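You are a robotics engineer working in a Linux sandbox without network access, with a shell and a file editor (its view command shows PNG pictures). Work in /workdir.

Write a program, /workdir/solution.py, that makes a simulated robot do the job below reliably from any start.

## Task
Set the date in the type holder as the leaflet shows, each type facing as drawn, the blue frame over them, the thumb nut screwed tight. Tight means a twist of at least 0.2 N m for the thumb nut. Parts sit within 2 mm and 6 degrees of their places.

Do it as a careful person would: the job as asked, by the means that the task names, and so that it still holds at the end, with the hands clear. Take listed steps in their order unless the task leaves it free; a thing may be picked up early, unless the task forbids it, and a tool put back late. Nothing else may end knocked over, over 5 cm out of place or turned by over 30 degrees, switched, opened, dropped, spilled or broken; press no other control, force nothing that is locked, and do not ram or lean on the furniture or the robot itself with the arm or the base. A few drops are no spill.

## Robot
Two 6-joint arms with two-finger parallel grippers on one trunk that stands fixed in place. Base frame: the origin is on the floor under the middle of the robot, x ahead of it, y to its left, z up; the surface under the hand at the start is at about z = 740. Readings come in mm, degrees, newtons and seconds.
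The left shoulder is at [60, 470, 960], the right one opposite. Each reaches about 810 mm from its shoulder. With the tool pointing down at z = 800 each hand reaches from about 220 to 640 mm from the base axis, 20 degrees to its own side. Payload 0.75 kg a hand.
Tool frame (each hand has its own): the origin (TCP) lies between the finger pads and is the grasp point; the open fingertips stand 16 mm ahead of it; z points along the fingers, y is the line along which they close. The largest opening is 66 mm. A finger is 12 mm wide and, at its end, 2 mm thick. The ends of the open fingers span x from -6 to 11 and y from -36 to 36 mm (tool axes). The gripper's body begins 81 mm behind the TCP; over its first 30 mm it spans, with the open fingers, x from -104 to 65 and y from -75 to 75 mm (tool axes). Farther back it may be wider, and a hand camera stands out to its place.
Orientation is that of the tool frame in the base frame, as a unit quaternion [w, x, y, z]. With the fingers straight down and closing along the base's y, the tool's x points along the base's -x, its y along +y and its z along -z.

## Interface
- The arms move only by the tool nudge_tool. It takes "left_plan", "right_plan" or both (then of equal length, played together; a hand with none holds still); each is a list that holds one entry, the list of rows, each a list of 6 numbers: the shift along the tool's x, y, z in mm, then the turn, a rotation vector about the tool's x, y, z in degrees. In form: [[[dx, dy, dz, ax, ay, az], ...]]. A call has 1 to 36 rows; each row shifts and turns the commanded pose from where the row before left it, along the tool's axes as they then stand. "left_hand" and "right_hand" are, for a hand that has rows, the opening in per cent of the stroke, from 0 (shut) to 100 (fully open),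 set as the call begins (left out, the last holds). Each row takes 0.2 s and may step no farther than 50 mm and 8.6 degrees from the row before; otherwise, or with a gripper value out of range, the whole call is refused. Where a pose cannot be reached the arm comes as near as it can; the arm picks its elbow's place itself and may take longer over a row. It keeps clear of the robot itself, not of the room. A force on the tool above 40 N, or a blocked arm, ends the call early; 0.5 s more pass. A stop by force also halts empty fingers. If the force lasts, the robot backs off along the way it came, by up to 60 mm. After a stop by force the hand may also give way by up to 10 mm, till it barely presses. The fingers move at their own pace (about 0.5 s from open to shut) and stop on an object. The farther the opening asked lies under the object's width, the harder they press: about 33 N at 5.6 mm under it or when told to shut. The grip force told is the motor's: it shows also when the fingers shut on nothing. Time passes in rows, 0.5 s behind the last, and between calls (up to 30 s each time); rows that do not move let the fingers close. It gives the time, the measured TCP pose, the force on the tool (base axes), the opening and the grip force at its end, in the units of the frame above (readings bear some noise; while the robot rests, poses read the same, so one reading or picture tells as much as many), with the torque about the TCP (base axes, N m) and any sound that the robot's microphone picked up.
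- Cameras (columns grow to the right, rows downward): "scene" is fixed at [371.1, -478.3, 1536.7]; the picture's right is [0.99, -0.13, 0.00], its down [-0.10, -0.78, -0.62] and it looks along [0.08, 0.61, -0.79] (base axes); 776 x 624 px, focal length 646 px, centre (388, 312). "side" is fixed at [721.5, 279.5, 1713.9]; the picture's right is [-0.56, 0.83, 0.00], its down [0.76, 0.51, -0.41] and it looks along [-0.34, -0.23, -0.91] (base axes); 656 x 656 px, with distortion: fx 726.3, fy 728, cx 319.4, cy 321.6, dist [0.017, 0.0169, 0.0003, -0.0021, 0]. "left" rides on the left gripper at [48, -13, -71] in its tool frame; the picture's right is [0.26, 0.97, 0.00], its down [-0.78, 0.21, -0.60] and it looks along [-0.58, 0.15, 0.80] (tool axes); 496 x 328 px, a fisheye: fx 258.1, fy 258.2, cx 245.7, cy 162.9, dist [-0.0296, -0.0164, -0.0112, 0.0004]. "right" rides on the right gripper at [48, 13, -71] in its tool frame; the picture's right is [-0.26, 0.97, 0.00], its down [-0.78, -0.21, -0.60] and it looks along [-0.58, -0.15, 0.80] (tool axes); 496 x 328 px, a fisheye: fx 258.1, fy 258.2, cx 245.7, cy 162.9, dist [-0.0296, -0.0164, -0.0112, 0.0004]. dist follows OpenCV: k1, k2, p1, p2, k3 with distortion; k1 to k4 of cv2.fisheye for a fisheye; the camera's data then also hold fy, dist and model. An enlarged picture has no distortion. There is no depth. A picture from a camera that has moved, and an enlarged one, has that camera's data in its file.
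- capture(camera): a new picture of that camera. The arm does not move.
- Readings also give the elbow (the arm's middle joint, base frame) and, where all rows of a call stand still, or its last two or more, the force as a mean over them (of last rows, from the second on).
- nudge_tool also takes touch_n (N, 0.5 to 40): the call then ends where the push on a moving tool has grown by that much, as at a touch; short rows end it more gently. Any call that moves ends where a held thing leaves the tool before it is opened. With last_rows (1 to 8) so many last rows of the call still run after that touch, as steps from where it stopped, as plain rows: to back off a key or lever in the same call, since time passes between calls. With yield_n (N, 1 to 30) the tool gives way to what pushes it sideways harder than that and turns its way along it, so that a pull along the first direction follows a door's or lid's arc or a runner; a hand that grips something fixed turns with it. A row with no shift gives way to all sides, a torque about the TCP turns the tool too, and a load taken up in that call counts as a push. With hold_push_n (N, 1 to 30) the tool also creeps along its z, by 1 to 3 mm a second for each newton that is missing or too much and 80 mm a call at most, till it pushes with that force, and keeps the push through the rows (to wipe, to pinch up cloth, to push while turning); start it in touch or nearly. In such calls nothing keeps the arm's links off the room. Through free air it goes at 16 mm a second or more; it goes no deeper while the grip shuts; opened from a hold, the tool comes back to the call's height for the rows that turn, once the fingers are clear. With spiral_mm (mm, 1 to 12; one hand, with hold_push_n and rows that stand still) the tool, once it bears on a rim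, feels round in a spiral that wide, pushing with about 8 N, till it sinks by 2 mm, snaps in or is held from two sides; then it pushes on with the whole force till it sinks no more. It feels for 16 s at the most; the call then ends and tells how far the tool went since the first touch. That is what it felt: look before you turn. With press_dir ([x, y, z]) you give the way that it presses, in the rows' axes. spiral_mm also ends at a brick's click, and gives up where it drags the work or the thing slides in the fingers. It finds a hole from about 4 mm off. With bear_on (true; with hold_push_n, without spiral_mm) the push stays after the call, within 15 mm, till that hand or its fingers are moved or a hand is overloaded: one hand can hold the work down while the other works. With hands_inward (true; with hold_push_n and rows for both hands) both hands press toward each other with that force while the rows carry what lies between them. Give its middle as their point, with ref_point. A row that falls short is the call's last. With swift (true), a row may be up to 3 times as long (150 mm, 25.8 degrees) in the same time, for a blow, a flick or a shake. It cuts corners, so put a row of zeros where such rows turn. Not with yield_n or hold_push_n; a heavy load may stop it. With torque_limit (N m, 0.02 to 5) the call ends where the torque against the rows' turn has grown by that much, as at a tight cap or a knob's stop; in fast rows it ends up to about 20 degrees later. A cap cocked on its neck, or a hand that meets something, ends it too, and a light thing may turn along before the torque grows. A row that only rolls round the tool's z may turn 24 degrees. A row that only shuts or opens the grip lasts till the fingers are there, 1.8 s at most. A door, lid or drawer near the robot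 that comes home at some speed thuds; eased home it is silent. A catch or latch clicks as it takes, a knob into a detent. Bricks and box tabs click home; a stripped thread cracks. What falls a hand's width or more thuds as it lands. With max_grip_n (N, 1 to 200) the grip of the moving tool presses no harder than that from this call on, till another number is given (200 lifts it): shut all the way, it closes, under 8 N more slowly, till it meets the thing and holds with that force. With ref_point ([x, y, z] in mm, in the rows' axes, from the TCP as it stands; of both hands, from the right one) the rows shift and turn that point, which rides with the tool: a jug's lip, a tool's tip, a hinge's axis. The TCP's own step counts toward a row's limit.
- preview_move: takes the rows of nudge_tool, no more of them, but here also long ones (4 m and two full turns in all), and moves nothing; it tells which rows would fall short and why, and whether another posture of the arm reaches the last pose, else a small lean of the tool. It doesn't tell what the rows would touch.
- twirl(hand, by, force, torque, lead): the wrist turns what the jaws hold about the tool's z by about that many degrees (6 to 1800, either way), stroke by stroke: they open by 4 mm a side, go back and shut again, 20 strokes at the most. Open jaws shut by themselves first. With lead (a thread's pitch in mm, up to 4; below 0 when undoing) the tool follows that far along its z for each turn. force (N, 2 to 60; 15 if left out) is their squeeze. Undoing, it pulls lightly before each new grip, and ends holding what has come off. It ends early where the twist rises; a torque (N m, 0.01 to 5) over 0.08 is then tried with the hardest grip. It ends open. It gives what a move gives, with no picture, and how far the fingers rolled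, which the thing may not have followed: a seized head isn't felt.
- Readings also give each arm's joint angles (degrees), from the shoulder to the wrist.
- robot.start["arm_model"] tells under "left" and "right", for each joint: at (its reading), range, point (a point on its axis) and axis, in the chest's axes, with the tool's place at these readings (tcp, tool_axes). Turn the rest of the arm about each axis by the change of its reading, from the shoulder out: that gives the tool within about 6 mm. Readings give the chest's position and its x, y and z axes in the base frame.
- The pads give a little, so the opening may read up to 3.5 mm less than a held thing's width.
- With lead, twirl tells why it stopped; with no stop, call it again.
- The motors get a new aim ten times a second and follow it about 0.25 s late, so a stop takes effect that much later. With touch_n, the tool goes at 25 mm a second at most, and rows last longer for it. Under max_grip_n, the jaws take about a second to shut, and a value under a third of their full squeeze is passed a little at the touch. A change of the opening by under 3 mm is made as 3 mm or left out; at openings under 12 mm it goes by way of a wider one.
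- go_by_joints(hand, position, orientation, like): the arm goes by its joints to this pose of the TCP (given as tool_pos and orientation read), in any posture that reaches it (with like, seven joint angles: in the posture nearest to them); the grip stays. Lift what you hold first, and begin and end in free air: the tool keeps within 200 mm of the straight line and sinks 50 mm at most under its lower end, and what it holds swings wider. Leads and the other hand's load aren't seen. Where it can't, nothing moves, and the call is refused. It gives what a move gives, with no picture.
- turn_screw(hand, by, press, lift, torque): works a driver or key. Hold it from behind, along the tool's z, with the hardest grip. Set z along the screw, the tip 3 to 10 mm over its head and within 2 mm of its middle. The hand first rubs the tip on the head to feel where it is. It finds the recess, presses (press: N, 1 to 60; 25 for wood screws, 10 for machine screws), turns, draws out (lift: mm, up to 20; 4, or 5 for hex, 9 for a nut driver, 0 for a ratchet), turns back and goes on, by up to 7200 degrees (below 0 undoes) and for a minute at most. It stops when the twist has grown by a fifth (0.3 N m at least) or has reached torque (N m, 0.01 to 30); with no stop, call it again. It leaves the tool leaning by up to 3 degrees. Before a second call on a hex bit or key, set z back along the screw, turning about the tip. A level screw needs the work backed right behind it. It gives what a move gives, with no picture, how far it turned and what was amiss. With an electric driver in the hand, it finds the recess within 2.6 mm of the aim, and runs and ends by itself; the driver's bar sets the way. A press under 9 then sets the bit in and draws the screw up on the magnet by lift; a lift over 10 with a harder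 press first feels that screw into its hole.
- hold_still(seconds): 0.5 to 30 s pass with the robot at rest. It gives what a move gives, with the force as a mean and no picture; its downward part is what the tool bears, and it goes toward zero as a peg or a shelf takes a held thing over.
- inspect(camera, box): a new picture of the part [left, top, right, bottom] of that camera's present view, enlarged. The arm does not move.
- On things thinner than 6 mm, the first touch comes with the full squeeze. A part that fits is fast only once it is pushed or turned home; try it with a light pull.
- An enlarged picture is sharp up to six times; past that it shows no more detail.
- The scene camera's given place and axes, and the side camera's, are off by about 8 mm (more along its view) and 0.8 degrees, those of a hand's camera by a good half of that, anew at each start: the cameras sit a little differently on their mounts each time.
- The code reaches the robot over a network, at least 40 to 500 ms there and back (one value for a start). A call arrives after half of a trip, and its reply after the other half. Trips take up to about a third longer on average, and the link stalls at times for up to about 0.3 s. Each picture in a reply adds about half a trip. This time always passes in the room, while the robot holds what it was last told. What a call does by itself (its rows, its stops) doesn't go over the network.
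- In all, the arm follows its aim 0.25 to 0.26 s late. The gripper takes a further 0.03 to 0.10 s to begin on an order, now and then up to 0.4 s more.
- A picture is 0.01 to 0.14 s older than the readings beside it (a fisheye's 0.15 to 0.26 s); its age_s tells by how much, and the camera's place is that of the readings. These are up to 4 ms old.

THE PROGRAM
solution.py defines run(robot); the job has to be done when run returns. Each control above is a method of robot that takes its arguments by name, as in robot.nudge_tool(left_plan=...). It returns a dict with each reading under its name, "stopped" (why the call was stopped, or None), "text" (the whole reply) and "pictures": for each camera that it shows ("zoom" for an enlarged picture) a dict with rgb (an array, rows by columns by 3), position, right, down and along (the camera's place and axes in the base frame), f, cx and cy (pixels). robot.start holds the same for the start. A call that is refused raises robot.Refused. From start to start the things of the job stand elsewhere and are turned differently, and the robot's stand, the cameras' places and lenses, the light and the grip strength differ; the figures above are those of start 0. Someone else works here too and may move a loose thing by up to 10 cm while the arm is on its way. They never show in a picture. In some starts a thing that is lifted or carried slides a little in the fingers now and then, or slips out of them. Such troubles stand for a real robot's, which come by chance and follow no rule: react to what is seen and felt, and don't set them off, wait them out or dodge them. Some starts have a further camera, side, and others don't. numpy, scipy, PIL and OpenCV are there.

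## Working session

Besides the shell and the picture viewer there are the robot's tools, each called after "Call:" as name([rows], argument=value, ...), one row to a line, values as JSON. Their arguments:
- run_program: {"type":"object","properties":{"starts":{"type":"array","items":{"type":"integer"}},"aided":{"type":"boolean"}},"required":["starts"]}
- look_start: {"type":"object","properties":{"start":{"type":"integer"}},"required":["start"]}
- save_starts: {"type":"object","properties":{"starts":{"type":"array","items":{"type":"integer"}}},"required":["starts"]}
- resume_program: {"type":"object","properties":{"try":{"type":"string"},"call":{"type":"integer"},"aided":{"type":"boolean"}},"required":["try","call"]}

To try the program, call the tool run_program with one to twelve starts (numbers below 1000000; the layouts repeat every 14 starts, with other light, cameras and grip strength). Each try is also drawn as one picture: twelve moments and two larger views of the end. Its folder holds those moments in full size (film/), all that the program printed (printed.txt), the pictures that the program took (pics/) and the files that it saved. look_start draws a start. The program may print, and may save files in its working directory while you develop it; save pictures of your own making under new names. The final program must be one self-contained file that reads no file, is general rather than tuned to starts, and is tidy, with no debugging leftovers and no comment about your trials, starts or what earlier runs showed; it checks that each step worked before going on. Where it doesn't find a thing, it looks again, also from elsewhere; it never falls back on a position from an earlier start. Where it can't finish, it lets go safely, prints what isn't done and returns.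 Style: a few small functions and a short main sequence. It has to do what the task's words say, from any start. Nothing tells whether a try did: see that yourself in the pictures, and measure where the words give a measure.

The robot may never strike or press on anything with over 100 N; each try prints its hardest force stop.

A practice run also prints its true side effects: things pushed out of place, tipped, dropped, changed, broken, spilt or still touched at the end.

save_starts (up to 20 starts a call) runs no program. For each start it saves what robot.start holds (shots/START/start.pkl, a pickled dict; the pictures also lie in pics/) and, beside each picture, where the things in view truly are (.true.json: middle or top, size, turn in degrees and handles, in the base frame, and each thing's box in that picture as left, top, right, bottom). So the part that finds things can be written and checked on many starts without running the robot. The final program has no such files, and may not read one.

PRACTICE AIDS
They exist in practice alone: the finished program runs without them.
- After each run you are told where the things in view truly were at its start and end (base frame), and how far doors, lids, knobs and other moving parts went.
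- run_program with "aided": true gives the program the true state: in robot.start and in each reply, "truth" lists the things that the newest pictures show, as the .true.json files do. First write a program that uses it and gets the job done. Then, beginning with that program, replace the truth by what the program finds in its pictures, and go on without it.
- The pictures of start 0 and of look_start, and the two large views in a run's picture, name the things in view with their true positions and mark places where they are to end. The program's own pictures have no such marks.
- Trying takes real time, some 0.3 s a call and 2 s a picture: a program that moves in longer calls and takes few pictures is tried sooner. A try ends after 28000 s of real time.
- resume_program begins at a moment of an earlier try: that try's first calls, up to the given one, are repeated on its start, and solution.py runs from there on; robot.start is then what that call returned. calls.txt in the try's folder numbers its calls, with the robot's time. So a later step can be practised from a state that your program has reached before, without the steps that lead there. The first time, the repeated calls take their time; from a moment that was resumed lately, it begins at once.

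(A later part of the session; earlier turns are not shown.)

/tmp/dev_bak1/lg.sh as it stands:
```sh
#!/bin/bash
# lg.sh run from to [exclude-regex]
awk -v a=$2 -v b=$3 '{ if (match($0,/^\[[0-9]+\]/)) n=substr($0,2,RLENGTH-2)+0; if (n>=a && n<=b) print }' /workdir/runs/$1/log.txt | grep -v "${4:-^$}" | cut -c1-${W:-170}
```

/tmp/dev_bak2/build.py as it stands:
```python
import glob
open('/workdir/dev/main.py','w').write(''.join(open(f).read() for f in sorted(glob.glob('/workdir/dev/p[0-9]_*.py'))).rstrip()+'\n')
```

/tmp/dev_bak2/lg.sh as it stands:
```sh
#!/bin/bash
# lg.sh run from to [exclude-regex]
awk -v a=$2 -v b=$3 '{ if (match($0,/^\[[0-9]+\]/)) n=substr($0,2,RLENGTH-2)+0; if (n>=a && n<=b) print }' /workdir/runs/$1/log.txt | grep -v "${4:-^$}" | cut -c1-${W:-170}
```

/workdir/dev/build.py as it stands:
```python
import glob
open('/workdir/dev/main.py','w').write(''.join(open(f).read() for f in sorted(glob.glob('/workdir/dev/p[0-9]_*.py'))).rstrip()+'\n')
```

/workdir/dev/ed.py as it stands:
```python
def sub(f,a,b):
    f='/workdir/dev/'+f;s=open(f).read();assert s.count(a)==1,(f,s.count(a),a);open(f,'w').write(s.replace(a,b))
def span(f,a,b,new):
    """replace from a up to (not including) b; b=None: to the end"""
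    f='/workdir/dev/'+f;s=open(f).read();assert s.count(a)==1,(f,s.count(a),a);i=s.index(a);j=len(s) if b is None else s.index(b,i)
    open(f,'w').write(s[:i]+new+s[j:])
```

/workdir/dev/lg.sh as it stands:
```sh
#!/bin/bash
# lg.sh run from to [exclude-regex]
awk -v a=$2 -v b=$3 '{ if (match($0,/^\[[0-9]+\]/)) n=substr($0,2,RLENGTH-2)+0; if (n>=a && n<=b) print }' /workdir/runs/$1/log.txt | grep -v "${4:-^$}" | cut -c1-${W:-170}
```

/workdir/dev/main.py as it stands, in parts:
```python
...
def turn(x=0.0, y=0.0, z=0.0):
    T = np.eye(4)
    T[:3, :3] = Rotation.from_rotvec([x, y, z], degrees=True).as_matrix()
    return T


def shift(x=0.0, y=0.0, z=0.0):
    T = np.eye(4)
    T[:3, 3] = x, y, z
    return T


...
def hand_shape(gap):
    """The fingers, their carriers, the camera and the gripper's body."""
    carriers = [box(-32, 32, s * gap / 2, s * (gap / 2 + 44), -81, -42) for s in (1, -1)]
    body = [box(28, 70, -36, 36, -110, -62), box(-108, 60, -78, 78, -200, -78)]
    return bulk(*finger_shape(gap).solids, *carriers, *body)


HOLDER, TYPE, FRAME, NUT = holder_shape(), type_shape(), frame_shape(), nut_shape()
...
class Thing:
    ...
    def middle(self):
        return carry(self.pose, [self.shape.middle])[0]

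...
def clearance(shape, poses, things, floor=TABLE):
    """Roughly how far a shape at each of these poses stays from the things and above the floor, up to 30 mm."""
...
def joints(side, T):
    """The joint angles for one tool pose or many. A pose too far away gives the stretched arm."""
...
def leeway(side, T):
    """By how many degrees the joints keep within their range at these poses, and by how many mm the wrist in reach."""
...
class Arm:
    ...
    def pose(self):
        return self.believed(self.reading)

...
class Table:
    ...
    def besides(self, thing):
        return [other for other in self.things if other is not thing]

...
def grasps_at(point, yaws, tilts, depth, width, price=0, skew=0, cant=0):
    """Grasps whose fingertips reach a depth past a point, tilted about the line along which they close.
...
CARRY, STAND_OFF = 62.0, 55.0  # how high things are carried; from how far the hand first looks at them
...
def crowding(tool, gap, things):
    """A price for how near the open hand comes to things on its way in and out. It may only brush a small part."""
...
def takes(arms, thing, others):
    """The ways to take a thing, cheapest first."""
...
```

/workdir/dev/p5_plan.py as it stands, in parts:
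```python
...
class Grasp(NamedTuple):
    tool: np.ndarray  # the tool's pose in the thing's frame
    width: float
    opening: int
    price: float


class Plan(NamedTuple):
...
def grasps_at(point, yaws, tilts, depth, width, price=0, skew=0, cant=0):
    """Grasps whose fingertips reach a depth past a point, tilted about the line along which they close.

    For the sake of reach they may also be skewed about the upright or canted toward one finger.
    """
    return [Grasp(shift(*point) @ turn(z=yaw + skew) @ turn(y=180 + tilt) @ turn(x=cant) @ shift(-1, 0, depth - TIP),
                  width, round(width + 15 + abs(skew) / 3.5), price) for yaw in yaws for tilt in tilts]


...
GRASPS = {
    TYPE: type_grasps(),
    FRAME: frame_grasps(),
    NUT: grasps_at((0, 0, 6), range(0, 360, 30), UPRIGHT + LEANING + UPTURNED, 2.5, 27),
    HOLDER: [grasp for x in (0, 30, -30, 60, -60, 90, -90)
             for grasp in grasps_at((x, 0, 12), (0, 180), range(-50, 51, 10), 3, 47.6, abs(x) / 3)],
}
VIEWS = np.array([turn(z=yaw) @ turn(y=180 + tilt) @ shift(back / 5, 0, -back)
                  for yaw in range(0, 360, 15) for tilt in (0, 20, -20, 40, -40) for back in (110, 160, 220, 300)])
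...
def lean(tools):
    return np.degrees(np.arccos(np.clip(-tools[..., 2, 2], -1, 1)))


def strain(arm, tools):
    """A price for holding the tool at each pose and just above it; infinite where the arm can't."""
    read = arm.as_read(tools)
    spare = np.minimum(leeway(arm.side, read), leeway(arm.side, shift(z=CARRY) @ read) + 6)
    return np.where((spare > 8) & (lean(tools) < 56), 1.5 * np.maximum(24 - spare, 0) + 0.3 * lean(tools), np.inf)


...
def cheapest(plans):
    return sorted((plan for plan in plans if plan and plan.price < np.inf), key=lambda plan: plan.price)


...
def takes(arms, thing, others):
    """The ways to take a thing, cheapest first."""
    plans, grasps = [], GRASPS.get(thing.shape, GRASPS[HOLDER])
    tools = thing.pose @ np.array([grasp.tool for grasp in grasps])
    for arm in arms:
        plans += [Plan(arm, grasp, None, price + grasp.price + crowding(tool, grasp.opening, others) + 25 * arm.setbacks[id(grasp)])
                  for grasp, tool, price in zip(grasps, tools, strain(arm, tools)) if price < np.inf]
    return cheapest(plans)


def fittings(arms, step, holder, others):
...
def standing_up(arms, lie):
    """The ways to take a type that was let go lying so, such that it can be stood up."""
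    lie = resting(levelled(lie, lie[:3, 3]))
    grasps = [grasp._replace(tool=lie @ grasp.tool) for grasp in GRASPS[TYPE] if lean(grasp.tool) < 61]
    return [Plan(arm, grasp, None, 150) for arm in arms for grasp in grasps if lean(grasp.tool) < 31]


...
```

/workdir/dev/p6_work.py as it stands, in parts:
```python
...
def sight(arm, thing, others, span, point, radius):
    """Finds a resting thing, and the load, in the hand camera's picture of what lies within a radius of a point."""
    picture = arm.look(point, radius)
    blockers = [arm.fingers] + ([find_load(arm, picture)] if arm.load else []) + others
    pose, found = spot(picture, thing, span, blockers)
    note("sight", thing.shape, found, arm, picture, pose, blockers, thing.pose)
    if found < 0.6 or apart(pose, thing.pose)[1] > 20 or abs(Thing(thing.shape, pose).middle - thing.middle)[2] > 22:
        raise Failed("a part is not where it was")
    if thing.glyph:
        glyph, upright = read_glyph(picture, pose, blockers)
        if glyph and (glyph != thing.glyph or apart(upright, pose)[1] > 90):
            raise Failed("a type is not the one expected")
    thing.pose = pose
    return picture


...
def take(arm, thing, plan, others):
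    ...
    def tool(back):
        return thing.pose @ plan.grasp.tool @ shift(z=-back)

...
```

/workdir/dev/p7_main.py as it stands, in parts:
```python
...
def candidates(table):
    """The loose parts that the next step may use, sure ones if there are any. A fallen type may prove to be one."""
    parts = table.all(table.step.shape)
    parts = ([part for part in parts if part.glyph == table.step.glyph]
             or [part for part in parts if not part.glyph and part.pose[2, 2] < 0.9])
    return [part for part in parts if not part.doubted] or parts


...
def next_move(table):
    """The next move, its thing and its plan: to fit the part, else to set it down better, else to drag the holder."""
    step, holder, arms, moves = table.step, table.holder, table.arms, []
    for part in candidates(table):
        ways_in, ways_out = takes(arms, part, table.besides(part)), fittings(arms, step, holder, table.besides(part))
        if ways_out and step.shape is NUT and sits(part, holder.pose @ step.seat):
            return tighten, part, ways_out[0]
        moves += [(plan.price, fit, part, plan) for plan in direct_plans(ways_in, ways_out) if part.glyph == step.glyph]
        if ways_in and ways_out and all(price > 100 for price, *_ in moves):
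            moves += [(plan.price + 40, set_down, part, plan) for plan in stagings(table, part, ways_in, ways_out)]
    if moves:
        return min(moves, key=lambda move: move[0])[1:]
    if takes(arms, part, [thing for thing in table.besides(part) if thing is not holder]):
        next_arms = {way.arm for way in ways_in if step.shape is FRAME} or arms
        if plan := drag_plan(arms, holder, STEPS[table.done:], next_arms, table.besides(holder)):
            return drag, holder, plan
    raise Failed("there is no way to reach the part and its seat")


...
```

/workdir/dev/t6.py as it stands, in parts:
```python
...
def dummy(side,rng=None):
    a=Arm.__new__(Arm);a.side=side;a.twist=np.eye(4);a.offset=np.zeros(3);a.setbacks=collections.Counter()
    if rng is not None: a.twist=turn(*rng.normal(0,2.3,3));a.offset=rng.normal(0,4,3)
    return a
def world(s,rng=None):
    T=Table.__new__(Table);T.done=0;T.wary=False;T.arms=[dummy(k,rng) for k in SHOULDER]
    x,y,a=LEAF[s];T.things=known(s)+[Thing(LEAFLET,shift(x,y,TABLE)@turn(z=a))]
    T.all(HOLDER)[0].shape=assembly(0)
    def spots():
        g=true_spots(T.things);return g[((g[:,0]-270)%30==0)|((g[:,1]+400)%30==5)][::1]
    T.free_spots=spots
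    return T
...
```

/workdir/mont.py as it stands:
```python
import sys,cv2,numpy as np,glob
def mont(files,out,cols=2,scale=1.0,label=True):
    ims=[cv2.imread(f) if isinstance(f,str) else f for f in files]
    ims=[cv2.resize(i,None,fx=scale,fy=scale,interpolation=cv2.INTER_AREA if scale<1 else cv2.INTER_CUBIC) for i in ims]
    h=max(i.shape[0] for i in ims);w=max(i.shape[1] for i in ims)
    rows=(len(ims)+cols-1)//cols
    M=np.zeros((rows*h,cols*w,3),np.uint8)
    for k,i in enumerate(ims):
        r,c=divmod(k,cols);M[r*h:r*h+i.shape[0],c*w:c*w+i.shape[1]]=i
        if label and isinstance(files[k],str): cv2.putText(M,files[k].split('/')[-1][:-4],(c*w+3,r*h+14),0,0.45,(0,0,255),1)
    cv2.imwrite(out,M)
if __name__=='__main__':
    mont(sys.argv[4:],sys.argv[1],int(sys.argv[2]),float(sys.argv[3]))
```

```bash
cd /workdir; grep -h "MOVE\|FAILED\|nip\|LOOK\|dragged" runs/043_start81/log.txt | cut -c1-140; grep -h "nip" runs/043_start{73,75,77,79,85}/log.txt | cut -c1-120; grep -B6 -A8 "does not sit" runs/043_start85/log.txt | cut -c1-170
```

```text
[30] MOVE 0 drag shape None [565.2  70.7 760.5] left 61.16 30.00 47.60 [416.9 123.5 740.    0.   -0.  -12.8]
[48] dragged (9.12 1.33)
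[67] MOVE 0 set_down TYPE 2 [ 475.8 -383.5  754.5] right 13.31 0.00 19.30 [350.   0. 740.   0.   0. 180.]
[91] MOVE 0 fit TYPE 2 [353.6  -2.4 754.5] left 1.20 0.00 19.30 [44.5  0.  12.   0.   0.   0. ]
[127] MOVE 1 set_down TYPE 7 [ 417.  -214.5  754.5] right 25.79 0.00 19.30 [350.   0. 740.   0.   0.   0.]
[139] FAILED the right arm was stopped: stopped in row 5 (right hand): the held thing left the tool; the commanded pose is now the measured 
[164] LOOK right [ 396.4 -225.4  864.5  -46.6  173.9    0. ]
[169] MOVE 1 set_down TYPE 7 [ 413.4 -204.9  754.5] right 25.48 0.00 19.30 [350.   0. 740.   0.   0. -80.]
[196] LOOK left [337.6  13.1 864.5  68.9 166.3  -0. ]
[199] MOVE 1 fit TYPE 7 [350.4  -2.8 754.5] left 19.26 0.00 19.30 [26.  0. 12.  0.  0.  0.]
[240] MOVE 2 set_down TYPE 1 [619.4 -21.3 754.5] right 47.77 40.00 19.30 [410.  40. 740.   0.   0.   0.]
[250] FAILED a type is not the one expected
[270] LOOK right [568.9 -50.5 850.3 -41.5 155.1   7.3]
[274] MOVE 2 set_down TYPE 1 [615.2 -19.9 754.5] right 78.82 40.00 19.30 [410.  40. 740.   0.   0.   0.]
[304] LOOK left [397.2  59.5 864.5  68.9 166.3  -0. ]
[307] MOVE 2 fit TYPE 1 [410.3  42.9 754.5] left 14.85 0.00 19.30 [-1.1  0.  12.   0.   0.   0. ]
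[350] MOVE 3 set_down TYPE 2 [ 769.3 -304.5  754.5] right 170.62 50.00 15.10 [ 390.   20.  740.   -0.   -0. -160.]
[367] FAILED the part did not come down on the table
[375] FAILED the part did not come down on the table
[405] LOOK right [ 716.6 -348.   824.6  -36.4  136.    13.3]
[408] FAILED there is no way to reach the part and its seat
[420] LOOK right [ 716.6 -348.   824.6  -36.4  136.    13.3]
[423] FAILED there is no way to reach the part and its seat
[435] LOOK right [ 716.6 -348.   824.6  -36.4  136.    13.3]
[439] MOVE 3 set_down TYPE 2 [ 780.4 -297.9  754.5] right 163.72 50.00 15.10 [ 390.   20.  740.   -0.   -0. -160.]
[468] LOOK left [381.   34.5 863.3  68.9 166.3  -0. ]
[471] MOVE 3 fit TYPE 2 [395.3  21.  754.5] left 21.36 0.00 19.30 [-19.6   0.   12.    0.    0.    0. ]
[513] MOVE 4 set_down TYPE K [437.3 -75.  754.5] right 4.38 0.00 19.30 [ 390.   20.  740.   -0.   -0. -160.]
[541] MOVE 4 fit TYPE K [390.6  19.4 754.5] left 2.22 0.00 19.30 [-44.6   0.   12.    0.    0.    0. ]
[544] FAILED a part is not where it was
[561] LOOK left [436.3  86.3 864.5  68.9 166.3  -0. ]
[564] MOVE 4 fit TYPE K [451.1  71.2 754.5] left 27.45 0.00 19.30 [-44.6   0.   12.    0.    0.    0. ]
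[593] MOVE 5 fit FRAME None [615.  323.9 758.5] left 20.00 0.00 41.40 [ 0.  0. 25.  0.  0.  0.]
[607] FAILED the left arm was stopped: stopped in row 6 (left hand): the held thing left the tool; the commanded pose is now the measured on
[628] LOOK left [597.2 312.9 868.5 -46.6 173.9   0. ]
[631] MOVE 5 fit FRAME None [615.2 327.9 760.2] left 20.00 0.00 41.40 [ 0.  0. 25.  0.  0.  0.]
[647] FAILED the left arm was stopped: stopped in row 6 (left hand): the held thing left the tool; the commanded pose is now the measured on
[667] LOOK left [546.6 260.6 868.5 -46.6 173.9   0. ]
[670] MOVE 5 fit FRAME None [565.8 293.4 754.3] left 20.00 0.00 41.40 [ 0.  0. 25.  0.  0.  0.]
[686] FAILED the left arm was stopped: stopped in row 7 (left hand): the held thing left the tool; the commanded pose is now the measured on
[707] LOOK left [512.6 218.2 868.5 -46.6 173.9   0. ]
[710] MOVE 5 fit FRAME None [533.6 252.7 748.8] left 36.67 0.00 41.40 [ 0.  0. 25.  0.  0.  0.]
[746] MOVE 6 fit NUT None [417.2 271.6 746. ] left 24.69 0.00 27 [ 88.    0.   37.7   0.    0.  120. ]
[888] nip 0.12 [0.0, 0.26, 0.22, 0.19, 0.06, 0.08, -0.0, -0.03, 0.05, 0.29, 0.37, 0.41] [26.9, 26.9, 26.9, 26.7, 26.6, 26.2, 25.9, 25.4, 25.
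[554] nip 0.11 [0.0, 0.19, 0.17, 0.13, 0.1, -0.03, 0.02, -0.03, 0.25, 0.29, 0.34, 0.41] [26.9, 26.9, 26.7, 26.5, 26.2, 2
[666] nip 0.09 [0.0, -0.01, 0.04, 0.26, 0.41] [25.9, 25.6, 25.0, 25.0, 25.0] 33.00
[513] nip 0.12 [0.0, 0.26, 0.28, 0.22, 0.22, 0.16, 0.13, 0.11, -0.05, 0.05, 0.3, 0.35, 0.42] [26.7, 26.7, 26.7, 26.7, 26
[557] nip 0.08 [0.0, 0.44] [25.9, 26.2] 29.80
[570] nip 0.06 [0.0, 0.3, 0.44] [26.0, 26.0, 26.0] 32.60
[388] press 13.45 [-0.7  0.4 13.4 -0.2  0.2 -0.5]
[389] press 5.94 [-0.7 -0.3  5.9 -0.1  0.1  0. ]
[390] press 1.64 [-0.9 -0.1  1.6  0.   0.1  0.1]
[391] press 1.04 [-0.9 -0.1  1.   0.   0.1 -0. ]
[395] sight 119 left shape 0.76 gap 50.20 in tool [ 6.1  0.9 70.5] moved [-0.4 -1.1  2.3  0.   0.  -0.7]
[395] sight 120 left FRAME 0.88 gap 50.20 in tool [-0.9  1.3 46.2] moved [ 1.4  7.  -0.7  0.  -0.   0.5]
[395] FAILED the part does not sit in its seat
[399] examine 121 LEAFLET 1.00 None [726.  -35.9 732.4   1.2  -0.3 -86.7]
[400] examine 122 shape 0.78 None [351.6 212.2 725.7   0.1  -0.7  75.2]
[401] examine 123 FRAME 0.71 None [353.9 213.  761.3  -0.6   0.5  75.7]
[402] examine 124 BOARD 0.79 None [ 498.7 -234.9  749.3    1.7   -1.8   79.1]
[403] examine 125 REST 0.80 None [510.2 309.9 726.    0.2  -1.3  94.9]
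[404] examine 126 TYPE 1.29 3 [ 530.6 -231.2  735.5    0.4   -0.3 -101.3]
[405] examine 127 TYPE 1.30 5 [ 486.4 -152.4  736.3    0.2   -0.1 -101.3]
[406] examine 128 NUT 0.94 None [542.1 103.8 735.8   0.3  -0.3  -6.1]
```

```bash
cd /workdir; W=190 dev/lg.sh 043_start81 350 470 "examine.*\(LEAF\|BOARD\|REST\|FRAME\|NUT\|shape\| [35K] \)"; awk '$1>=360 && $1<=380' runs/043_start81/follow.txt | cut -d' ' -f1-4,11-16,23-28 | head -20
```

```text
[350] MOVE 3 set_down TYPE 2 [ 769.3 -304.5  754.5] right 170.62 50.00 15.10 [ 390.   20.  740.   -0.   -0. -160.]
[353] sight 107 right TYPE 0.91 gap 46.10 in tool [30.4  7.  92.5] moved [-2.9  8.  -2.5 -0.  -0.   1.5]
[355] sight 108 right TYPE 0.88 gap 46.10 in tool [18.1  2.4 50.9] moved [-0.9  0.5  1.  -1.3 -0.1 -0.5]
[359] sight 109 right TYPE 0.84 gap 38.10 in tool [16.7  1.8 28.8] moved [ 0.1  0.5  0.2 -0.3  0.3 -0.1]
[362] grip 15.20 15.10 [ 1.   1.2  0.1 -0.4  0.4 -0.5]
[365] load 110 right TYPE 0.57 gap 15.20 in tool [25.5  5.8 18.1]
[365] SLID [ 4.7  5.7 -1.4 -1.5 25.1 -0.6]
[367] set down 7 15.24
[367] FAILED the part did not come down on the table
[373] load 111 right TYPE 0.48 gap 15.00 in tool [29.4  5.5 18.3]
[375] set down 7 14.19
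[375] FAILED the part did not come down on the table
[381] load 112 right TYPE 0.43 gap 15.00 in tool [29.3  2.4 18.9]
[383] set down 7 13.87
[396] examine 119 TYPE 1.25 2 [ 796.3 -300.4  735.6   -1.5   -1.8  127. ]
[401] sight 122 right shape 0.91 gap 65.90 in tool [-23.9  -8.2 176.2]
[401] BEARING right 0.91 53.54 40.00 163.17 [ 0.5 25.7 -3.5] [ 1.5  0.5 -1.8]
[405] LOOK right [ 716.6 -348.   824.6  -36.4  136.    13.3]
[407] examine 123 TYPE 1.21 2 [ 787.6 -294.2  736.1   -0.4   -1.2  128.8]
[408] FAILED there is no way to reach the part and its seat
[415] examine 130 TYPE 1.21 2 [ 796.3 -300.3  735.5   -1.4   -1.8  127. ]
[420] LOOK right [ 716.6 -348.   824.6  -36.4  136.    13.3]
[422] examine 134 TYPE 1.21 2 [ 787.1 -294.5  736.1   -0.6   -1.2  128.8]
[423] FAILED there is no way to reach the part and its seat
[430] examine 141 TYPE 1.23 2 [ 796.4 -300.2  735.4   -1.4   -1.8  127. ]
[435] LOOK right [ 716.6 -348.   824.6  -36.4  136.    13.3]
[437] examine 145 TYPE 1.21 2 [ 787.1 -294.1  735.9   -0.4   -1.   128.8]
[439] MOVE 3 set_down TYPE 2 [ 780.4 -297.9  754.5] right 163.72 50.00 15.10 [ 390.   20.  740.   -0.   -0. -160.]
[442] sight 146 right TYPE 0.95 gap 46.10 in tool [19.7 -3.9 96.4] moved [ 7.7  1.1 -4.2 -0.  -0.  -0.5]
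[444] sight 147 right TYPE 0.80 gap 46.10 in tool [13.5  0.3 47.5] moved [-1.6  0.   1.1  0.   0.   0.1]
[452] sight 148 right TYPE 0.80 gap 38.10 in tool [19.1 -0.9 28.3] moved [-0.2 -0.1  0.  -0.   0.  -0.1]
[454] grip 15.20 15.10 [ 0.5  0.8  0.2 -0.2 -0.1  0.6]
[457] load 149 right TYPE 0.54 gap 15.20 in tool [26.1 -5.3 12.9]
[459] set down 7 2.42
[466] examine 150 TYPE 0.94 None [396.8  20.2 766.  103.5  -4.3  -4.2]
[468] LOOK left [381.   34.5 863.3  68.9 166.3  -0. ]
[470] examine 151 TYPE 1.27 2 [395.4  20.8 739.3   0.7   0.1 173.2]
360 0 1 1 6.771 66.149 48.877 47.207 25.089 -62.583 6.54 66.212 48.733 46.777 25.421 -62.215
361 0 1 1 6.771 66.149 48.877 47.207 25.089 -62.583 6.796 66.089 48.842 46.196 25.175 -62.263
363 0 1 8 6.786 58.941 50.453 39.366 29.733 -54.37 6.781 59.799 50.254 38.781 30.053 -54.333
364 0 1 24 44.197 35.018 99.492 84.905 29.835 -113.683 44.217 35.051 99.835 84.447 29.468 -113.753
366 0 1 7 40.087 50.076 103.055 127.973 57.045 -159.577 39.967 49.906 103.229 127.213 56.361 -159.546
367 0 0 10 40.087 54.293 100.969 129.027 58.372 -161.55 39.846 51.975 101.25 128.416 58.922 -160.685
370 0 1 6 39.893 44.21 104.445 126.259 56.087 -156.326 39.782 44.832 104.298 125.71 55.696 -155.919
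372 0 1 24 4.529 59.639 66.481 126.285 31.134 -139.611 4.669 59.57 66.675 125.924 30.614 -139.4
374 0 1 6 4.529 65.892 63.096 129.898 32.905 -143.87 4.638 65.687 63.607 130.25 32.347 -144.568
375 0 0 10 4.529 69.762 60.393 131.249 33.665 -145.486 4.418 68.359 59.845 130.787 33.727 -144.745
378 0 1 7 4.418 61.266 63.978 127.275 31.927 -140.573 4.477 62.119 64.108 127.283 31.744 -140.709
380 0 1 3 4.529 59.639 66.481 126.285 31.134 -139.611 4.408 60.372 66.555 126.403 31.306 -139.941
```

```bash
cd /workdir; R=runs/043_start81; python3 mont.py v/a.png 5 0.7 $R/o109* $R/o110* $R/o111* $R/o149* $R/o150*
```

```text
(no output)
```

View /workdir/v/a.png

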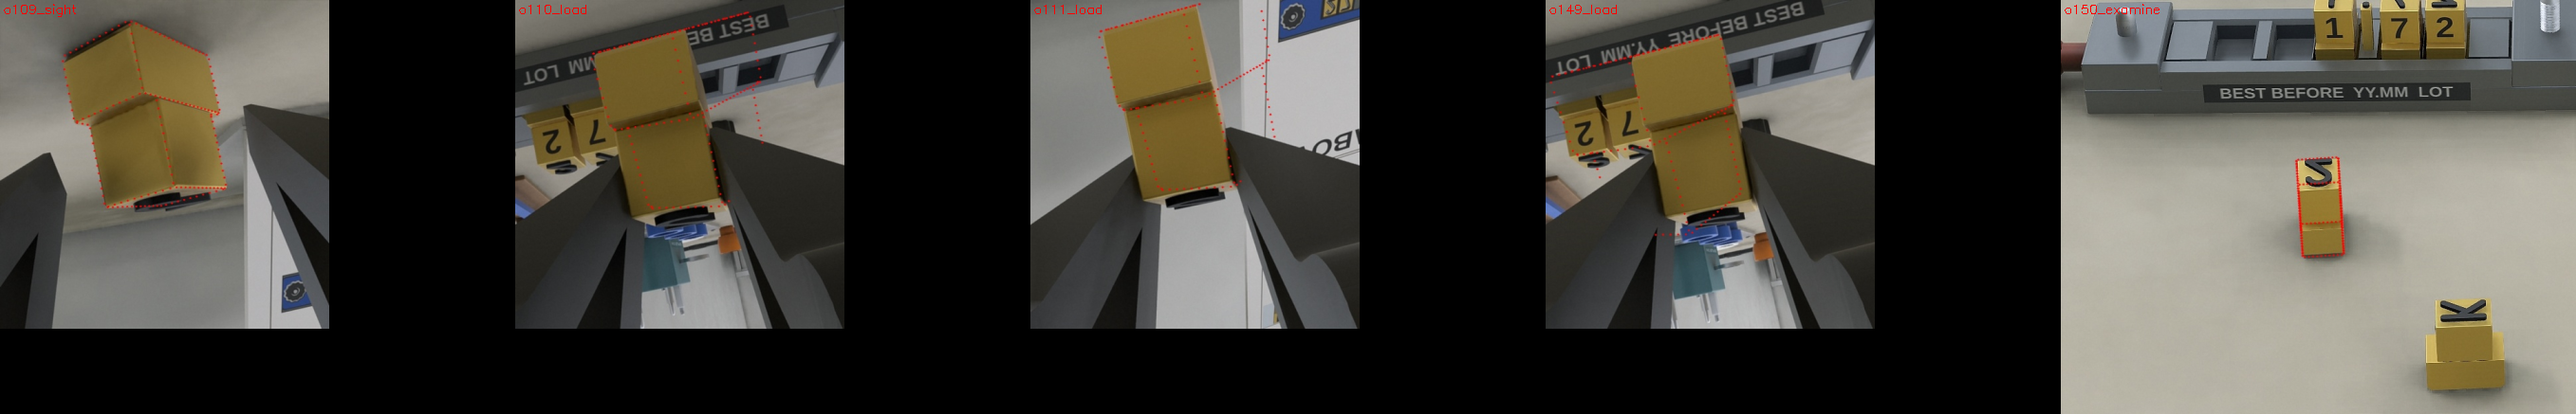

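```bash
cd /workdir/dev; cat > /tmp/e4.py <<'E'
from ed import *
sub('p5_plan.py','''    tool: np.ndarray  # the tool's pose in the thing's frame
    width: float
    opening: int
    price: float
''','''    tool: np.ndarray  # the tool's pose in the frame of the held thing
    width: float
    opening: int
    price: float
    skew: float = 0.0  # how far the closing fingers turn the thing

    @property
    def approach(self):
        return turn(z=self.skew) @ self.tool
''')
sub('p5_plan.py','''turn(z=yaw + skew) @ turn(y=180 + tilt)''','''turn(z=yaw) @ turn(y=180 + tilt)''')
sub('p5_plan.py','''abs(skew) / 3.5), price) for''','''abs(skew) / 3.5), price, skew) for''')
sub('p5_plan.py','''np.array([grasp.tool for grasp in grasps])''','''np.array([grasp.approach for grasp in grasps])''')
sub('p5_plan.py','''for grasp in GRASPS[TYPE] if lean(grasp.tool) < 61]''','''for grasp in GRASPS[TYPE] if lean(grasp.tool) < 61 and not grasp.skew]''')
sub('p6_work.py','''return thing.pose @ plan.grasp.tool @ shift(z=-back)''','''return thing.pose @ plan.grasp.approach @ shift(z=-back)''')
E
./py /tmp/e4.py; python3 build.py; grep -n "grasp.tool\|\.approach" p[0-9]_*.py | cut -c1-170; grep -n '"grip"' p6_work.py; cat t6.py | head -40
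```

```text
p5_plan.py:113:    tools = thing.pose @ np.array([grasp.approach for grasp in grasps])
p5_plan.py:126:        tool = seat @ twin @ grasp.tool
p5_plan.py:149:    ways_in = [way for way in ways_in if lean(lie @ way.grasp.tool) < 56][:40]
p5_plan.py:156:    nexts = np.array([strain(way.arm, poses @ way.grasp.tool) + way.price + way.grasp.price for way in onward])
p5_plan.py:157:    prices = np.array([way.price + strain(way.arm, poses @ lie @ way.grasp.tool) for way in ways_in]) + places + nexts.min(0)
p5_plan.py:162:        price = prices[i, k] + crowding(target @ way.grasp.tool, way.grasp.opening + 10, others)
p5_plan.py:163:        price += crowding(poses[k] @ then.grasp.tool, then.grasp.opening + 10, others)
p5_plan.py:177:    grasps = [grasp._replace(tool=lie @ grasp.tool) for grasp in GRASPS[TYPE] if lean(grasp.tool) < 61 and not grasp.skew]
p5_plan.py:178:    return [Plan(arm, grasp, None, 150) for arm in arms for grasp in grasps if lean(grasp.tool) < 31]
p5_plan.py:205:                tools = path @ way.grasp.tool
p6_work.py:64:        return thing.pose @ plan.grasp.approach @ shift(z=-back)
p6_work.py:87:    seen, centred = inv(arm.pose) @ thing.pose, inv(plan.grasp.tool)
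p6_work.py:254:    tool = plan.target @ plan.grasp.tool
p7_main.py:84:    note("MOVE", table.done, move.__name__, thing.shape, thing.glyph, thing.middle, plan.arm.side, plan.price, lean(thing.pose @ plan.grasp.tool), plan.gras
84:    note("grip", arm.gap, plan.grasp.width, as_vector(inv(tool(0)) @ arm.pose))
from s0 import *
import sys,collections
LEAF=[(784,116,-76),(719,-41,-88),(790,10,-94.5),(755,-130,-94),(775,48,-82),(807,155,-108),(777,108,-86),(797,-29,-102),(782,60,-98),(746,25,-85),(744,49,-72),(858,-25,-77),(810,0,-97.5),(774,58,-94)]
def dummy(side,rng=None):
    a=Arm.__new__(Arm);a.side=side;a.twist=np.eye(4);a.offset=np.zeros(3);a.setbacks=collections.Counter()
    if rng is not None: a.twist=turn(*rng.normal(0,2.3,3));a.offset=rng.normal(0,4,3)
    return a
def world(s,rng=None):
    T=Table.__new__(Table);T.done=0;T.wary=False;T.arms=[dummy(k,rng) for k in SHOULDER]
    x,y,a=LEAF[s];T.things=known(s)+[Thing(LEAFLET,shift(x,y,TABLE)@turn(z=a))]
    T.all(HOLDER)[0].shape=assembly(0)
    def spots():
        g=true_spots(T.things);return g[((g[:,0]-270)%30==0)|((g[:,1]+400)%30==5)][::1]
    T.free_spots=spots
    return T
def play(T,upto=7):
    out=[];L=T.all(LEAFLET)
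    for _ in range(25):
        if T.done==upto: break
        try: move,t,plan=next_move(T)
        except Failed: out.append(f'NOWAY{T.done}');break
        target=T.holder.pose@plan.target if move in(fit,tighten) else plan.target
        tools=np.array([(t.pose if move is not tighten else target)@plan.grasp.tool,target@plan.grasp.tool])
        lf=clearance(hand_shape(40),tools,L,0).min()
        out.append(f"{t.glyph or fmt(t.shape)[:2]}{dict(fit='',set_down='~' if target[2,2]>.9 else '_',drag='DRAG',tighten='T')[move.__name__]}{plan.arm.side[0].upper()}{plan.price:.0f}/{lean(tools[0]):.0f}/{lean(tools[1]):.0f}"+(f'!{lf:.0f}' if lf<30 else ''))
        if move is drag: out[-1]+=str(as_vector(inv(t.pose)@plan.target)[[0,1,5]].round())
        if move in(drag,set_down): t.pose=plan.target
        else:
            h=T.holder;T.tick_off(t);T.things.append(Thing(assembly(T.done),h.pose))
    else: out.append('ENDLESS')
    return out
if __name__=='__main__':
  seed=int(os.environ.get('SEED',0))
  for s in (map(int,sys.argv[1:]) if sys.argv[1:] else range(14)):
    T=world(s,np.random.default_rng(seed*100+s) if seed else None);t0=time.time()
    v=[viewpoint(a,carry(T.holder.pose,[(0,0,20)])[0],T.holder.pose[:3,0],T.things) for a in T.arms]
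    out=[f'V{p.price:.0f}/{lean(p.target):.0f}' if p else 'NOVIEW' for p in v]+play(T)
    print(s,f'{time.time()-t0:.0f}s',' '.join(out),flush=True)
```

```bash
cd /workdir; W=150 dev/lg.sh 043_start81 240 250; for s in 0 1 2 3 4 5; do SEED=$s dev/py dev/t6.py 11 7 | cut -c1-260; done
```

```text
[240] MOVE 2 set_down TYPE 1 [619.4 -21.3 754.5] right 47.77 40.00 19.30 [410.  40. 740.   0.   0.   0.]
[243] sight 74 right TYPE 0.97 gap 42.10 in tool [ 23.6   5.4 100.3] moved [-2.6  4.2 -3.1  0.  -0.   0.2]
[245] sight 75 right TYPE 0.92 gap 42.10 in tool [16.2  1.8 57.7] moved [-1.2 -0.3  0.1 -0.   0.   0.2]
[250] sight 76 right TYPE 0.92 gap 34.10 in tool [15.6 -1.4 34.9] moved [ 0.1 -0.5 -0.1 -0.   0.  -0.4]
[250] FAILED a type is not the one expected
11 15s V36/40 V53/40 shDRAGL53/30/30[-170.   69.   12.] 2~R13/0/0 2L1/0/0 7~R26/0/0 7L19/0/0 1~R50/40/40 1L15/0/0 2~R161/50/50 2L19/0/0 K~R5/0/0 KL1/0/0 FRL23/0/0 NUL19/0/0
7 11s V34/20 V27/0 2R1/0/0 7~L55/40/40 7R21/0/0 1~R47/40/40 1R15/0/0 2R19/0/0 K~R36/40/40 KR1/0/0 FRL73/20/20 NUL17/0/0
11 15s V36/40 V53/40 shDRAGL66/40/40[-173.   83.   12.] 2~R13/0/0 2L1/0/0 7~R26/0/0 7L19/0/0 1~R52/40/40 1L15/0/0 2~R163/50/50 2L19/0/0 K~R5/0/0 KL1/0/0 FRL40/0/0 NUL19/0/0
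7 11s V34/20 V27/0 2R1/0/0 7~L54/40/40 7R21/0/0 1~R50/30/30 1R15/0/0 2R19/0/0 K~R30/30/30 KR1/0/0 FRL66/20/20 NUL12/0/0
11 15s V36/40 V53/40 shDRAGL65/40/40[-173.   83.   12.] 2~R13/0/0 2L1/0/0 7~R26/0/0 7L19/0/0 1~R54/40/40 1L15/0/0 2~R165/50/50 2L19/0/0 K~R5/0/0 KL1/0/0 FRL26/0/0 NUL19/0/0
7 11s V34/20 V27/0 2R1/0/0 7~R60/40/40 7R19/0/0 1~R41/30/30 1R15/0/0 2R19/0/0 K~R30/30/30 KR1/0/0 FRL78/20/20 NUL18/0/0
11 15s V30/20 V53/40 shDRAGL52/30/30[-155.   72.   12.] 2~R13/0/0 2L1/0/0 7~R25/0/0 7L19/0/0 1~R50/40/40 1L15/0/0 2~R161/50/50 2L19/0/0 K~R4/0/0 KL1/0/0 FRL20/0/0 NUL19/0/0
7 11s V34/20 V27/0 2R1/0/0 7~L58/40/40 7R21/0/0 1~R47/40/40 1R15/0/0 2R19/0/0 K~R30/30/30 KR1/0/0 FRL65/20/20 NUL12/0/0
11 0s V36/40 V53/40 NOWAY0
7 11s V34/20 V27/0 2R1/0/0 7~L71/40/40 7R25/0/0 1~R47/40/40 1R15/0/0 2R19/0/0 K~R37/40/40 KR1/0/0 FRL73/20/20 NUL19/0/0
11 14s V36/40 V53/40 shDRAGL53/30/30[-170.   69.   12.] 2~R13/0/0 2L1/0/0 7~R26/0/0 7L19/0/0 1~R49/40/40 1L15/0/0 2~R163/50/50 2L19/0/0 K~R5/0/0 KL1/0/0 FRL30/0/0 NUL19/0/0
7 11s V33/20 V27/0 2R1/0/0 7~L51/40/40 7R21/0/0 1~R47/40/40 1R15/0/0 2R19/0/0 K~R36/40/40 KR1/0/0 FRL59/20/20 NUL12/0/0
```

```bash
cd /workdir; cat > /tmp/r1.py <<'E'
from t6 import *
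import main
T=world(11);part=[t for t in T.things if t.glyph=='2' and t.middle[0]>700][0];others=T.besides(part)
def extra(skews,tilts):
    g=[]
    for skew,(yaw,width) in itertools.product(skews,((0,19.3),(90,15.1))):
        g+=grasps_at((0,0,23.5),(yaw,yaw+180),[s*t for t in tilts for s in(1,-1)],6,width,30+abs(skew),skew)
    return g
base=list(GRASPS[TYPE])
for name,g in (('base',[]),('55',extra((13,-13,27,-27),(55,))),('35',extra((35,-35),(50,))),('both',extra((27,-27,35,-35),(50,55)))):
    GRASPS[TYPE]=base+g;rng=np.random.default_rng(0);ok=[];
    for k in range(60):
        a=dummy('right',rng);a.offset=rng.normal(0,6,3)*[1,1,.5];w=takes([a],part,others);ok.append(len(w)>0)
    print(name,np.mean(ok))
a=dummy('right');GRASPS[TYPE]=base+extra((27,-27,35,-35),(50,55,60,65))
for g in GRASPS[TYPE]:
    t=part.pose@g.approach;l=leeway('right',t)
    if l>0: print(g.width,g.skew,round(lean(t)),round(l),round(leeway('right',shift(z=CARRY)@t)),joints('right',t).round(),clearance(hand_shape(g.opening),t[None],[]),crowding(t,g.opening,others))
E
dev/py /tmp/r1.py
```

```text
base 0.8833333333333333
55 0.9333333333333333
35 0.95
both 0.95
19.3 27 50 13 23 [  17.   65.   51.  -49.   24. -117.] [-0.9] inf
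19.3 27 50 13 23 [ 17.  65.  50. -49.  24.  62.] [17.6] 302.73380221433126
15.1 -27 40 1 12 [  8.  69.  38.  23.  37. 145.] [18.8] 6.489224324078293
15.1 -27 50 15 21 [  7.  65.  52.  49.  23. 119.] [-0.9] inf
15.1 -27 50 14 22 [  7.  65.  51.  48.  23. -60.] [17.6] 25.784647209882564
19.3 27 50 13 23 [  17.   65.   51.  -49.   24. -117.] [-0.9] inf
19.3 27 55 16 18 [ 17.  65.  55. -70.  21. -97.] [-12.8] inf
19.3 27 60 16 17 [ 18.  65.  58. -92.  21. -74.] [-24.4] inf
19.3 27 65 15 18 [  18.   66.   61. -110.   24.  -57.] [-35.6] inf
19.3 27 50 13 23 [ 17.  65.  50. -49.  24.  62.] [17.6] 302.73380221433126
19.3 27 55 16 19 [ 17.  65.  55. -69.  21.  82.] [10.8] inf
19.3 27 60 16 17 [ 18.  65.  58. -91.  21. 105.] [2.2] inf
19.3 27 65 15 18 [  18.   66.   60. -110.   24.  123.] [-6.1] inf
15.1 -27 50 15 21 [  7.  65.  52.  49.  23. 119.] [-0.9] inf
15.1 -27 55 14 17 [ 6. 64. 56. 71. 19. 97.] [-12.8] inf
15.1 -27 60 15 15 [ 6. 65. 59. 95. 20. 73.] [-24.4] inf
15.1 -27 65 17 17 [  6.  65.  61. 114.  23.  54.] [-35.6] inf
15.1 -27 50 14 22 [  7.  65.  51.  48.  23. -60.] [17.6] 25.784647209882564
15.1 -27 55 15 17 [  7.  64.  56.  70.  20. -82.] [10.8] 26.650928161708883
15.1 -27 60 15 15 [   6.   64.   59.   94.   20. -106.] [2.2] inf
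15.1 -27 65 17 17 [   6.   65.   61.  113.   23. -125.] [-6.1] inf
19.3 35 50 11 16 [  15.   64.   55.  -41.   16. -131.] [-0.9] inf
19.3 35 55 7 10 [  15.   63.   59.  -72.   12. -100.] [-12.8] inf
19.3 35 60 8 7 [  15.   63.   62. -110.   13.  -62.] [-24.4] inf
19.3 35 65 13 10 [  16.   64.   64. -133.   18.  -39.] [-35.6] inf
19.3 35 50 12 16 [ 15.  64.  54. -40.  17.  47.] [17.6] inf
19.3 35 55 7 10 [ 15.  63.  59. -71.  12.  79.] [10.8] inf
19.3 35 60 8 7 [  15.   63.   62. -109.   13.  117.] [2.2] inf
19.3 35 65 13 10 [  16.   64.   64. -132.   18.  140.] [-6.1] inf
15.1 -35 50 10 15 [  9.  63.  55.  38.  15. 136.] [-0.9] inf
15.1 -35 55 5 8 [  9.  63.  60.  72.  10. 101.] [-12.8] inf
15.1 -35 60 7 6 [  9.  63.  63. 115.  12.  58.] [-24.4] inf
15.1 -35 65 12 9 [  8.  64.  65. 138.  17.  35.] [-35.6] inf
15.1 -35 50 10 15 [  9.  63.  55.  36.  15. -43.] [17.6] 286.0039994626741
15.1 -35 55 6 8 [  9.  63.  59.  70.  11. -77.] [10.8] inf
15.1 -35 60 7 6 [   9.   63.   62.  114.   12. -121.] [2.2] inf
15.1 -35 65 12 9 [   8.   64.   65.  138.   17. -145.] [-6.1] inf
```

```bash
cd /workdir/dev; cat > /tmp/e5.py <<'E'
from ed import *
sub('p5_plan.py','def strain(arm, tools):','def strain(arm, tools, least=8):')
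sub('p5_plan.py','''just above it; infinite where the arm can't."""''','''just above it; infinite with less than the least leeway."""''')
sub('p5_plan.py','''    return np.where((spare > 8) & (lean(tools) < 56), 1.5 * np.maximum(24 - spare, 0) + 0.3 * lean(tools), np.inf)
''','''    price = 1.5 * np.maximum(24 - spare, 0) + 30 * np.maximum(8 - spare, 0) + 0.3 * lean(tools)
    return np.where((spare > least) & (lean(tools) < 56), price, np.inf)
''')
span('p5_plan.py','''    for arm in arms:
        plans += [Plan(arm, grasp, None, price + grasp.price + crowding''','''    return cheapest(plans)''','''    for arm in arms:
        for grasp, tool, price in zip(grasps, tools, strain(arm, tools, 0)):
            if price < np.inf:
                price += grasp.price + crowding(tool, grasp.opening, others) + 25 * arm.setbacks[id(grasp)]
                plans.append(Plan(arm, grasp, None, price))
''')
sub('p6_work.py','''    if thing.glyph:
''','''    if thing.glyph and span > 5:
''')
sub('p7_main.py','''    if takes(arms, part, [thing for thing in table.besides(part) if thing is not holder]):
''','''    if any(takes(arms, part, [thing for thing in table.besides(part) if thing is not holder]) for part in candidates(table)):
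''')
E
./py /tmp/e5.py; python3 build.py; cd ..; dev/py /tmp/r1.py | head -1;  for s in 0 4; do SEED=$s dev/py dev/t6.py | cut -c1-200; done
```

```text
base 0.9833333333333333
0 25s V27/0 V33/20 2R38/10/10 7L19/0/0 1~R32/10/10!29 1L15/0/0 2~R60/30/30 2L19/0/0 K~R4/0/0 KL1/0/0 FRL20/0/0 NU~L104/30/30 NUL23/0/0!19
1 26s V22/0 V45/40 2L19/0/0!12 7~R25/0/0 7L19/0/0 1~R26/0/0 1L15/0/0 2~R29/0/0 2L19/0/0 K~R68/50/50 KL1/0/0 FRL20/0/0 NU~L53/10/10 NUL16/0/0
2 15s V24/0 V36/40 2~R34/20/20 2L1/0/0 7~R37/0/0 7L20/0/0 1~L94/50/50 1L15/0/0 2~R34/0/0 2L20/0/0 KR34/20/20 FRL20/0/0 NUL18/0/0
3 26s V23/0 V54/40 2~R9/0/0 2L1/0/0 7~R33/10/10 7L19/0/0 1~R40/10/10!25 1L15/0/0 2~R30/0/0 2L19/0/0 K~R17/0/0 KL5/0/0!26 FRL20/0/0 NU~R67/20/20 NUL16/0/0
4 21s V26/0 V26/0 2R1/0/0 7~L50/40/40 7L19/0/0 1R21/0/0!24 2R27/0/0!24 KR8/0/0!24 FRL26/0/0!24 NU~L81/30/30 NUR12/0/0
5 15s V23/0 V35/40 2L1/0/0 7L44/10/10 1~L62/30/30 1L15/0/0 2~R47/30/30 2L19/0/0 K~R7/0/0 KL1/0/0 FRL20/0/0 shDRAGL4/0/0[-16. -30.   0.] NUL12/0/0
6 13s V24/0 V63/40 2~R26/20/20!27 2L1/0/0 7~R24/0/0 7L19/0/0 1L19/0/0 2~L46/40/40 2L19/0/0 KL20/0/0!12 FRL20/0/0 NUL77/0/0!19
7 13s V34/20 V27/0 2R1/0/0 7~L55/40/40 7R21/0/0 1~R47/40/40 1R15/0/0 2R19/0/0 K~R36/40/40 KR1/0/0 FRL73/20/20 NUL17/0/0
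8 25s V25/0 V43/20 2~R31/20/20 2L1/0/0 7~R51/30/30!30 7L19/0/0 1L48/20/20 2~R33/0/0!29 2L22/0/0 K~R41/40/40 KL1/0/0 FRL20/0/0 NU~L68/20/20 NUL17/0/0
9 22s V27/0 V43/20 2R22/0/0 7~R66/40/40!29 7R29/0/0 1R26/0/0 2~R46/20/20 2L22/0/0 KR19/0/0 FRL20/0/0 NU~L83/20/20 NUR24/0/0
10 14s V23/0 V64/40 2L1/0/0 7~R28/0/0 7L19/0/0 1~R21/0/0 1L15/0/0 2L43/10/10!18 K~R18/10/10 KL1/0/0 FRL20/0/0 NUL22/0/0!20
11 18s V36/40 V53/40 shDRAGL53/30/30[-170.   69.   12.] 2~R13/0/0 2L1/0/0 7~R26/0/0 7L19/0/0 1~R50/40/40 1L15/0/0 2~R161/50/50 2L19/0/0 K~R5/0/0 KL1/0/0 FRL23/0/0 NUL19/0/0
12 12s V27/0 V33/20 2~R23/20/20 2R1/0/0 7R21/0/0 1R28/10/10 2~L78/40/40 2L19/0/0 KR62/20/20 FRL60/20/20 NUL23/0/0!19
13 20s V45/40 V27/0 2R17/10/10 7~R58/30/30!26 7R31/10/10 1R15/0/0 2R19/0/0 KR26/0/0!11 shDRAGR21/0/0[-80.  85.  36.] FRL51/2/3 NUL17/0/0
0 22s V27/0 V37/20 2R57/20/20!24 7L19/0/0 1~R37/20/20 1L15/0/0 2~R69/30/30 2L19/0/0 K~R4/0/0 KL1/0/0 FRL20/0/0 NU~L92/40/40 NUL23/0/0!19
1 26s V22/0 V45/40 2L19/0/0!12 7~R25/0/0 7L19/0/0 1~R26/0/0 1L15/0/0 2~R30/0/0 2L19/0/0 K~R51/40/40!30 KL1/0/0 FRL20/0/0 NU~L53/10/10 NUL16/0/0
2 15s V24/0 V30/20 2~R36/20/20 2L1/0/0 7~R36/0/0 7L19/0/0 1~L96/50/50 1L15/0/0 2~R33/0/0 2L19/0/0 KR31/20/20 FRL23/0/0 NUL17/0/0
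3 27s V23/0 V54/40 2~R8/0/0 2L1/0/0 7~R28/0/0 7L19/0/0 1~R40/10/10!25 1L15/0/0 2~R30/0/0 2L19/0/0 K~R16/0/0 KL5/0/0!26 FRL20/0/0 NU~R65/20/20 NUL16/0/0
4 20s V26/0 V26/0 2R1/0/0 7~L48/40/40 7L19/0/0 1R21/0/0!24 2R27/0/0!24 KR8/0/0!24 FRL26/0/0!24 NU~L79/30/30 NUR12/0/0
5 12s V23/0 V35/40 2L1/0/0 7L33/10/10 1~L38/30/30 1L15/0/0 2~R46/30/30 2L19/0/0 K~R6/0/0 KL1/0/0 FRL20/0/0 NUL21/0/0
6 13s V24/0 V63/40 2~R26/20/20!27 2L1/0/0 7L62/20/20 1L15/0/0 2~L46/40/40 2L19/0/0 KL20/0/0!12 FRL20/0/0 NUL85/0/0!19
7 14s V34/20 V27/0 2R1/0/0 7~L71/40/40 7R25/0/0 1~R47/40/40 1R15/0/0 2R19/0/0 K~R37/40/40 KR1/0/0 FRL73/20/20 NUL19/0/0
8 27s V25/0 V31/20 2~R38/30/30 2L1/0/0 7~R58/30/30!30 7L21/0/0 1~R36/0/0 1L28/10/10 2~R38/0/0!29 2L31/10/10 K~R46/40/40 KL1/0/0 FRL20/0/0 NU~L68/20/20 NUL17/0/0
9 23s V27/0 V43/20 2R7/0/0 7~R65/40/40!29 7R20/0/0 1R17/0/0 2~R43/20/20 2R24/0/0 KR10/0/0 FRL20/0/0 NU~L79/30/30 NUR16/0/0
10 14s V23/0 V64/40 2L1/0/0 7~R28/0/0 7L19/0/0 1~R21/0/0 1L15/0/0 2L55/10/10!18 K~R18/10/10 KL1/0/0 FRL20/0/0 NUL25/0/0!20
11 17s V36/40 V53/40 shDRAGL59/30/30[-181.   51.   12.] 2~R13/0/0 2L1/0/0 7~R26/0/0 7L19/0/0 1~R58/40/40 1L15/0/0 2~R234/50/50 2L19/0/0 K~R5/0/0 KL1/0/0 FRL30/0/0 NUL19/0/0
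12 11s V32/0 V33/20 2~R23/20/20 2R1/0/0 7R21/0/0 1R17/0/0 2~L141/40/40 2L19/0/0 KR43/10/10 FRL73/20/20 NUL23/0/0!19
13 29s V49/40 V28/0 2R18/10/10 7~R58/30/30!26 7R31/10/10 1R15/0/0 2R19/0/0 KR30/0/0!11 FR~L142/0/0 FRR46/0/0 shDRAGR9/0/0[-52. -54.   0.] NU~L44/0/0 NUR12/0/0
```

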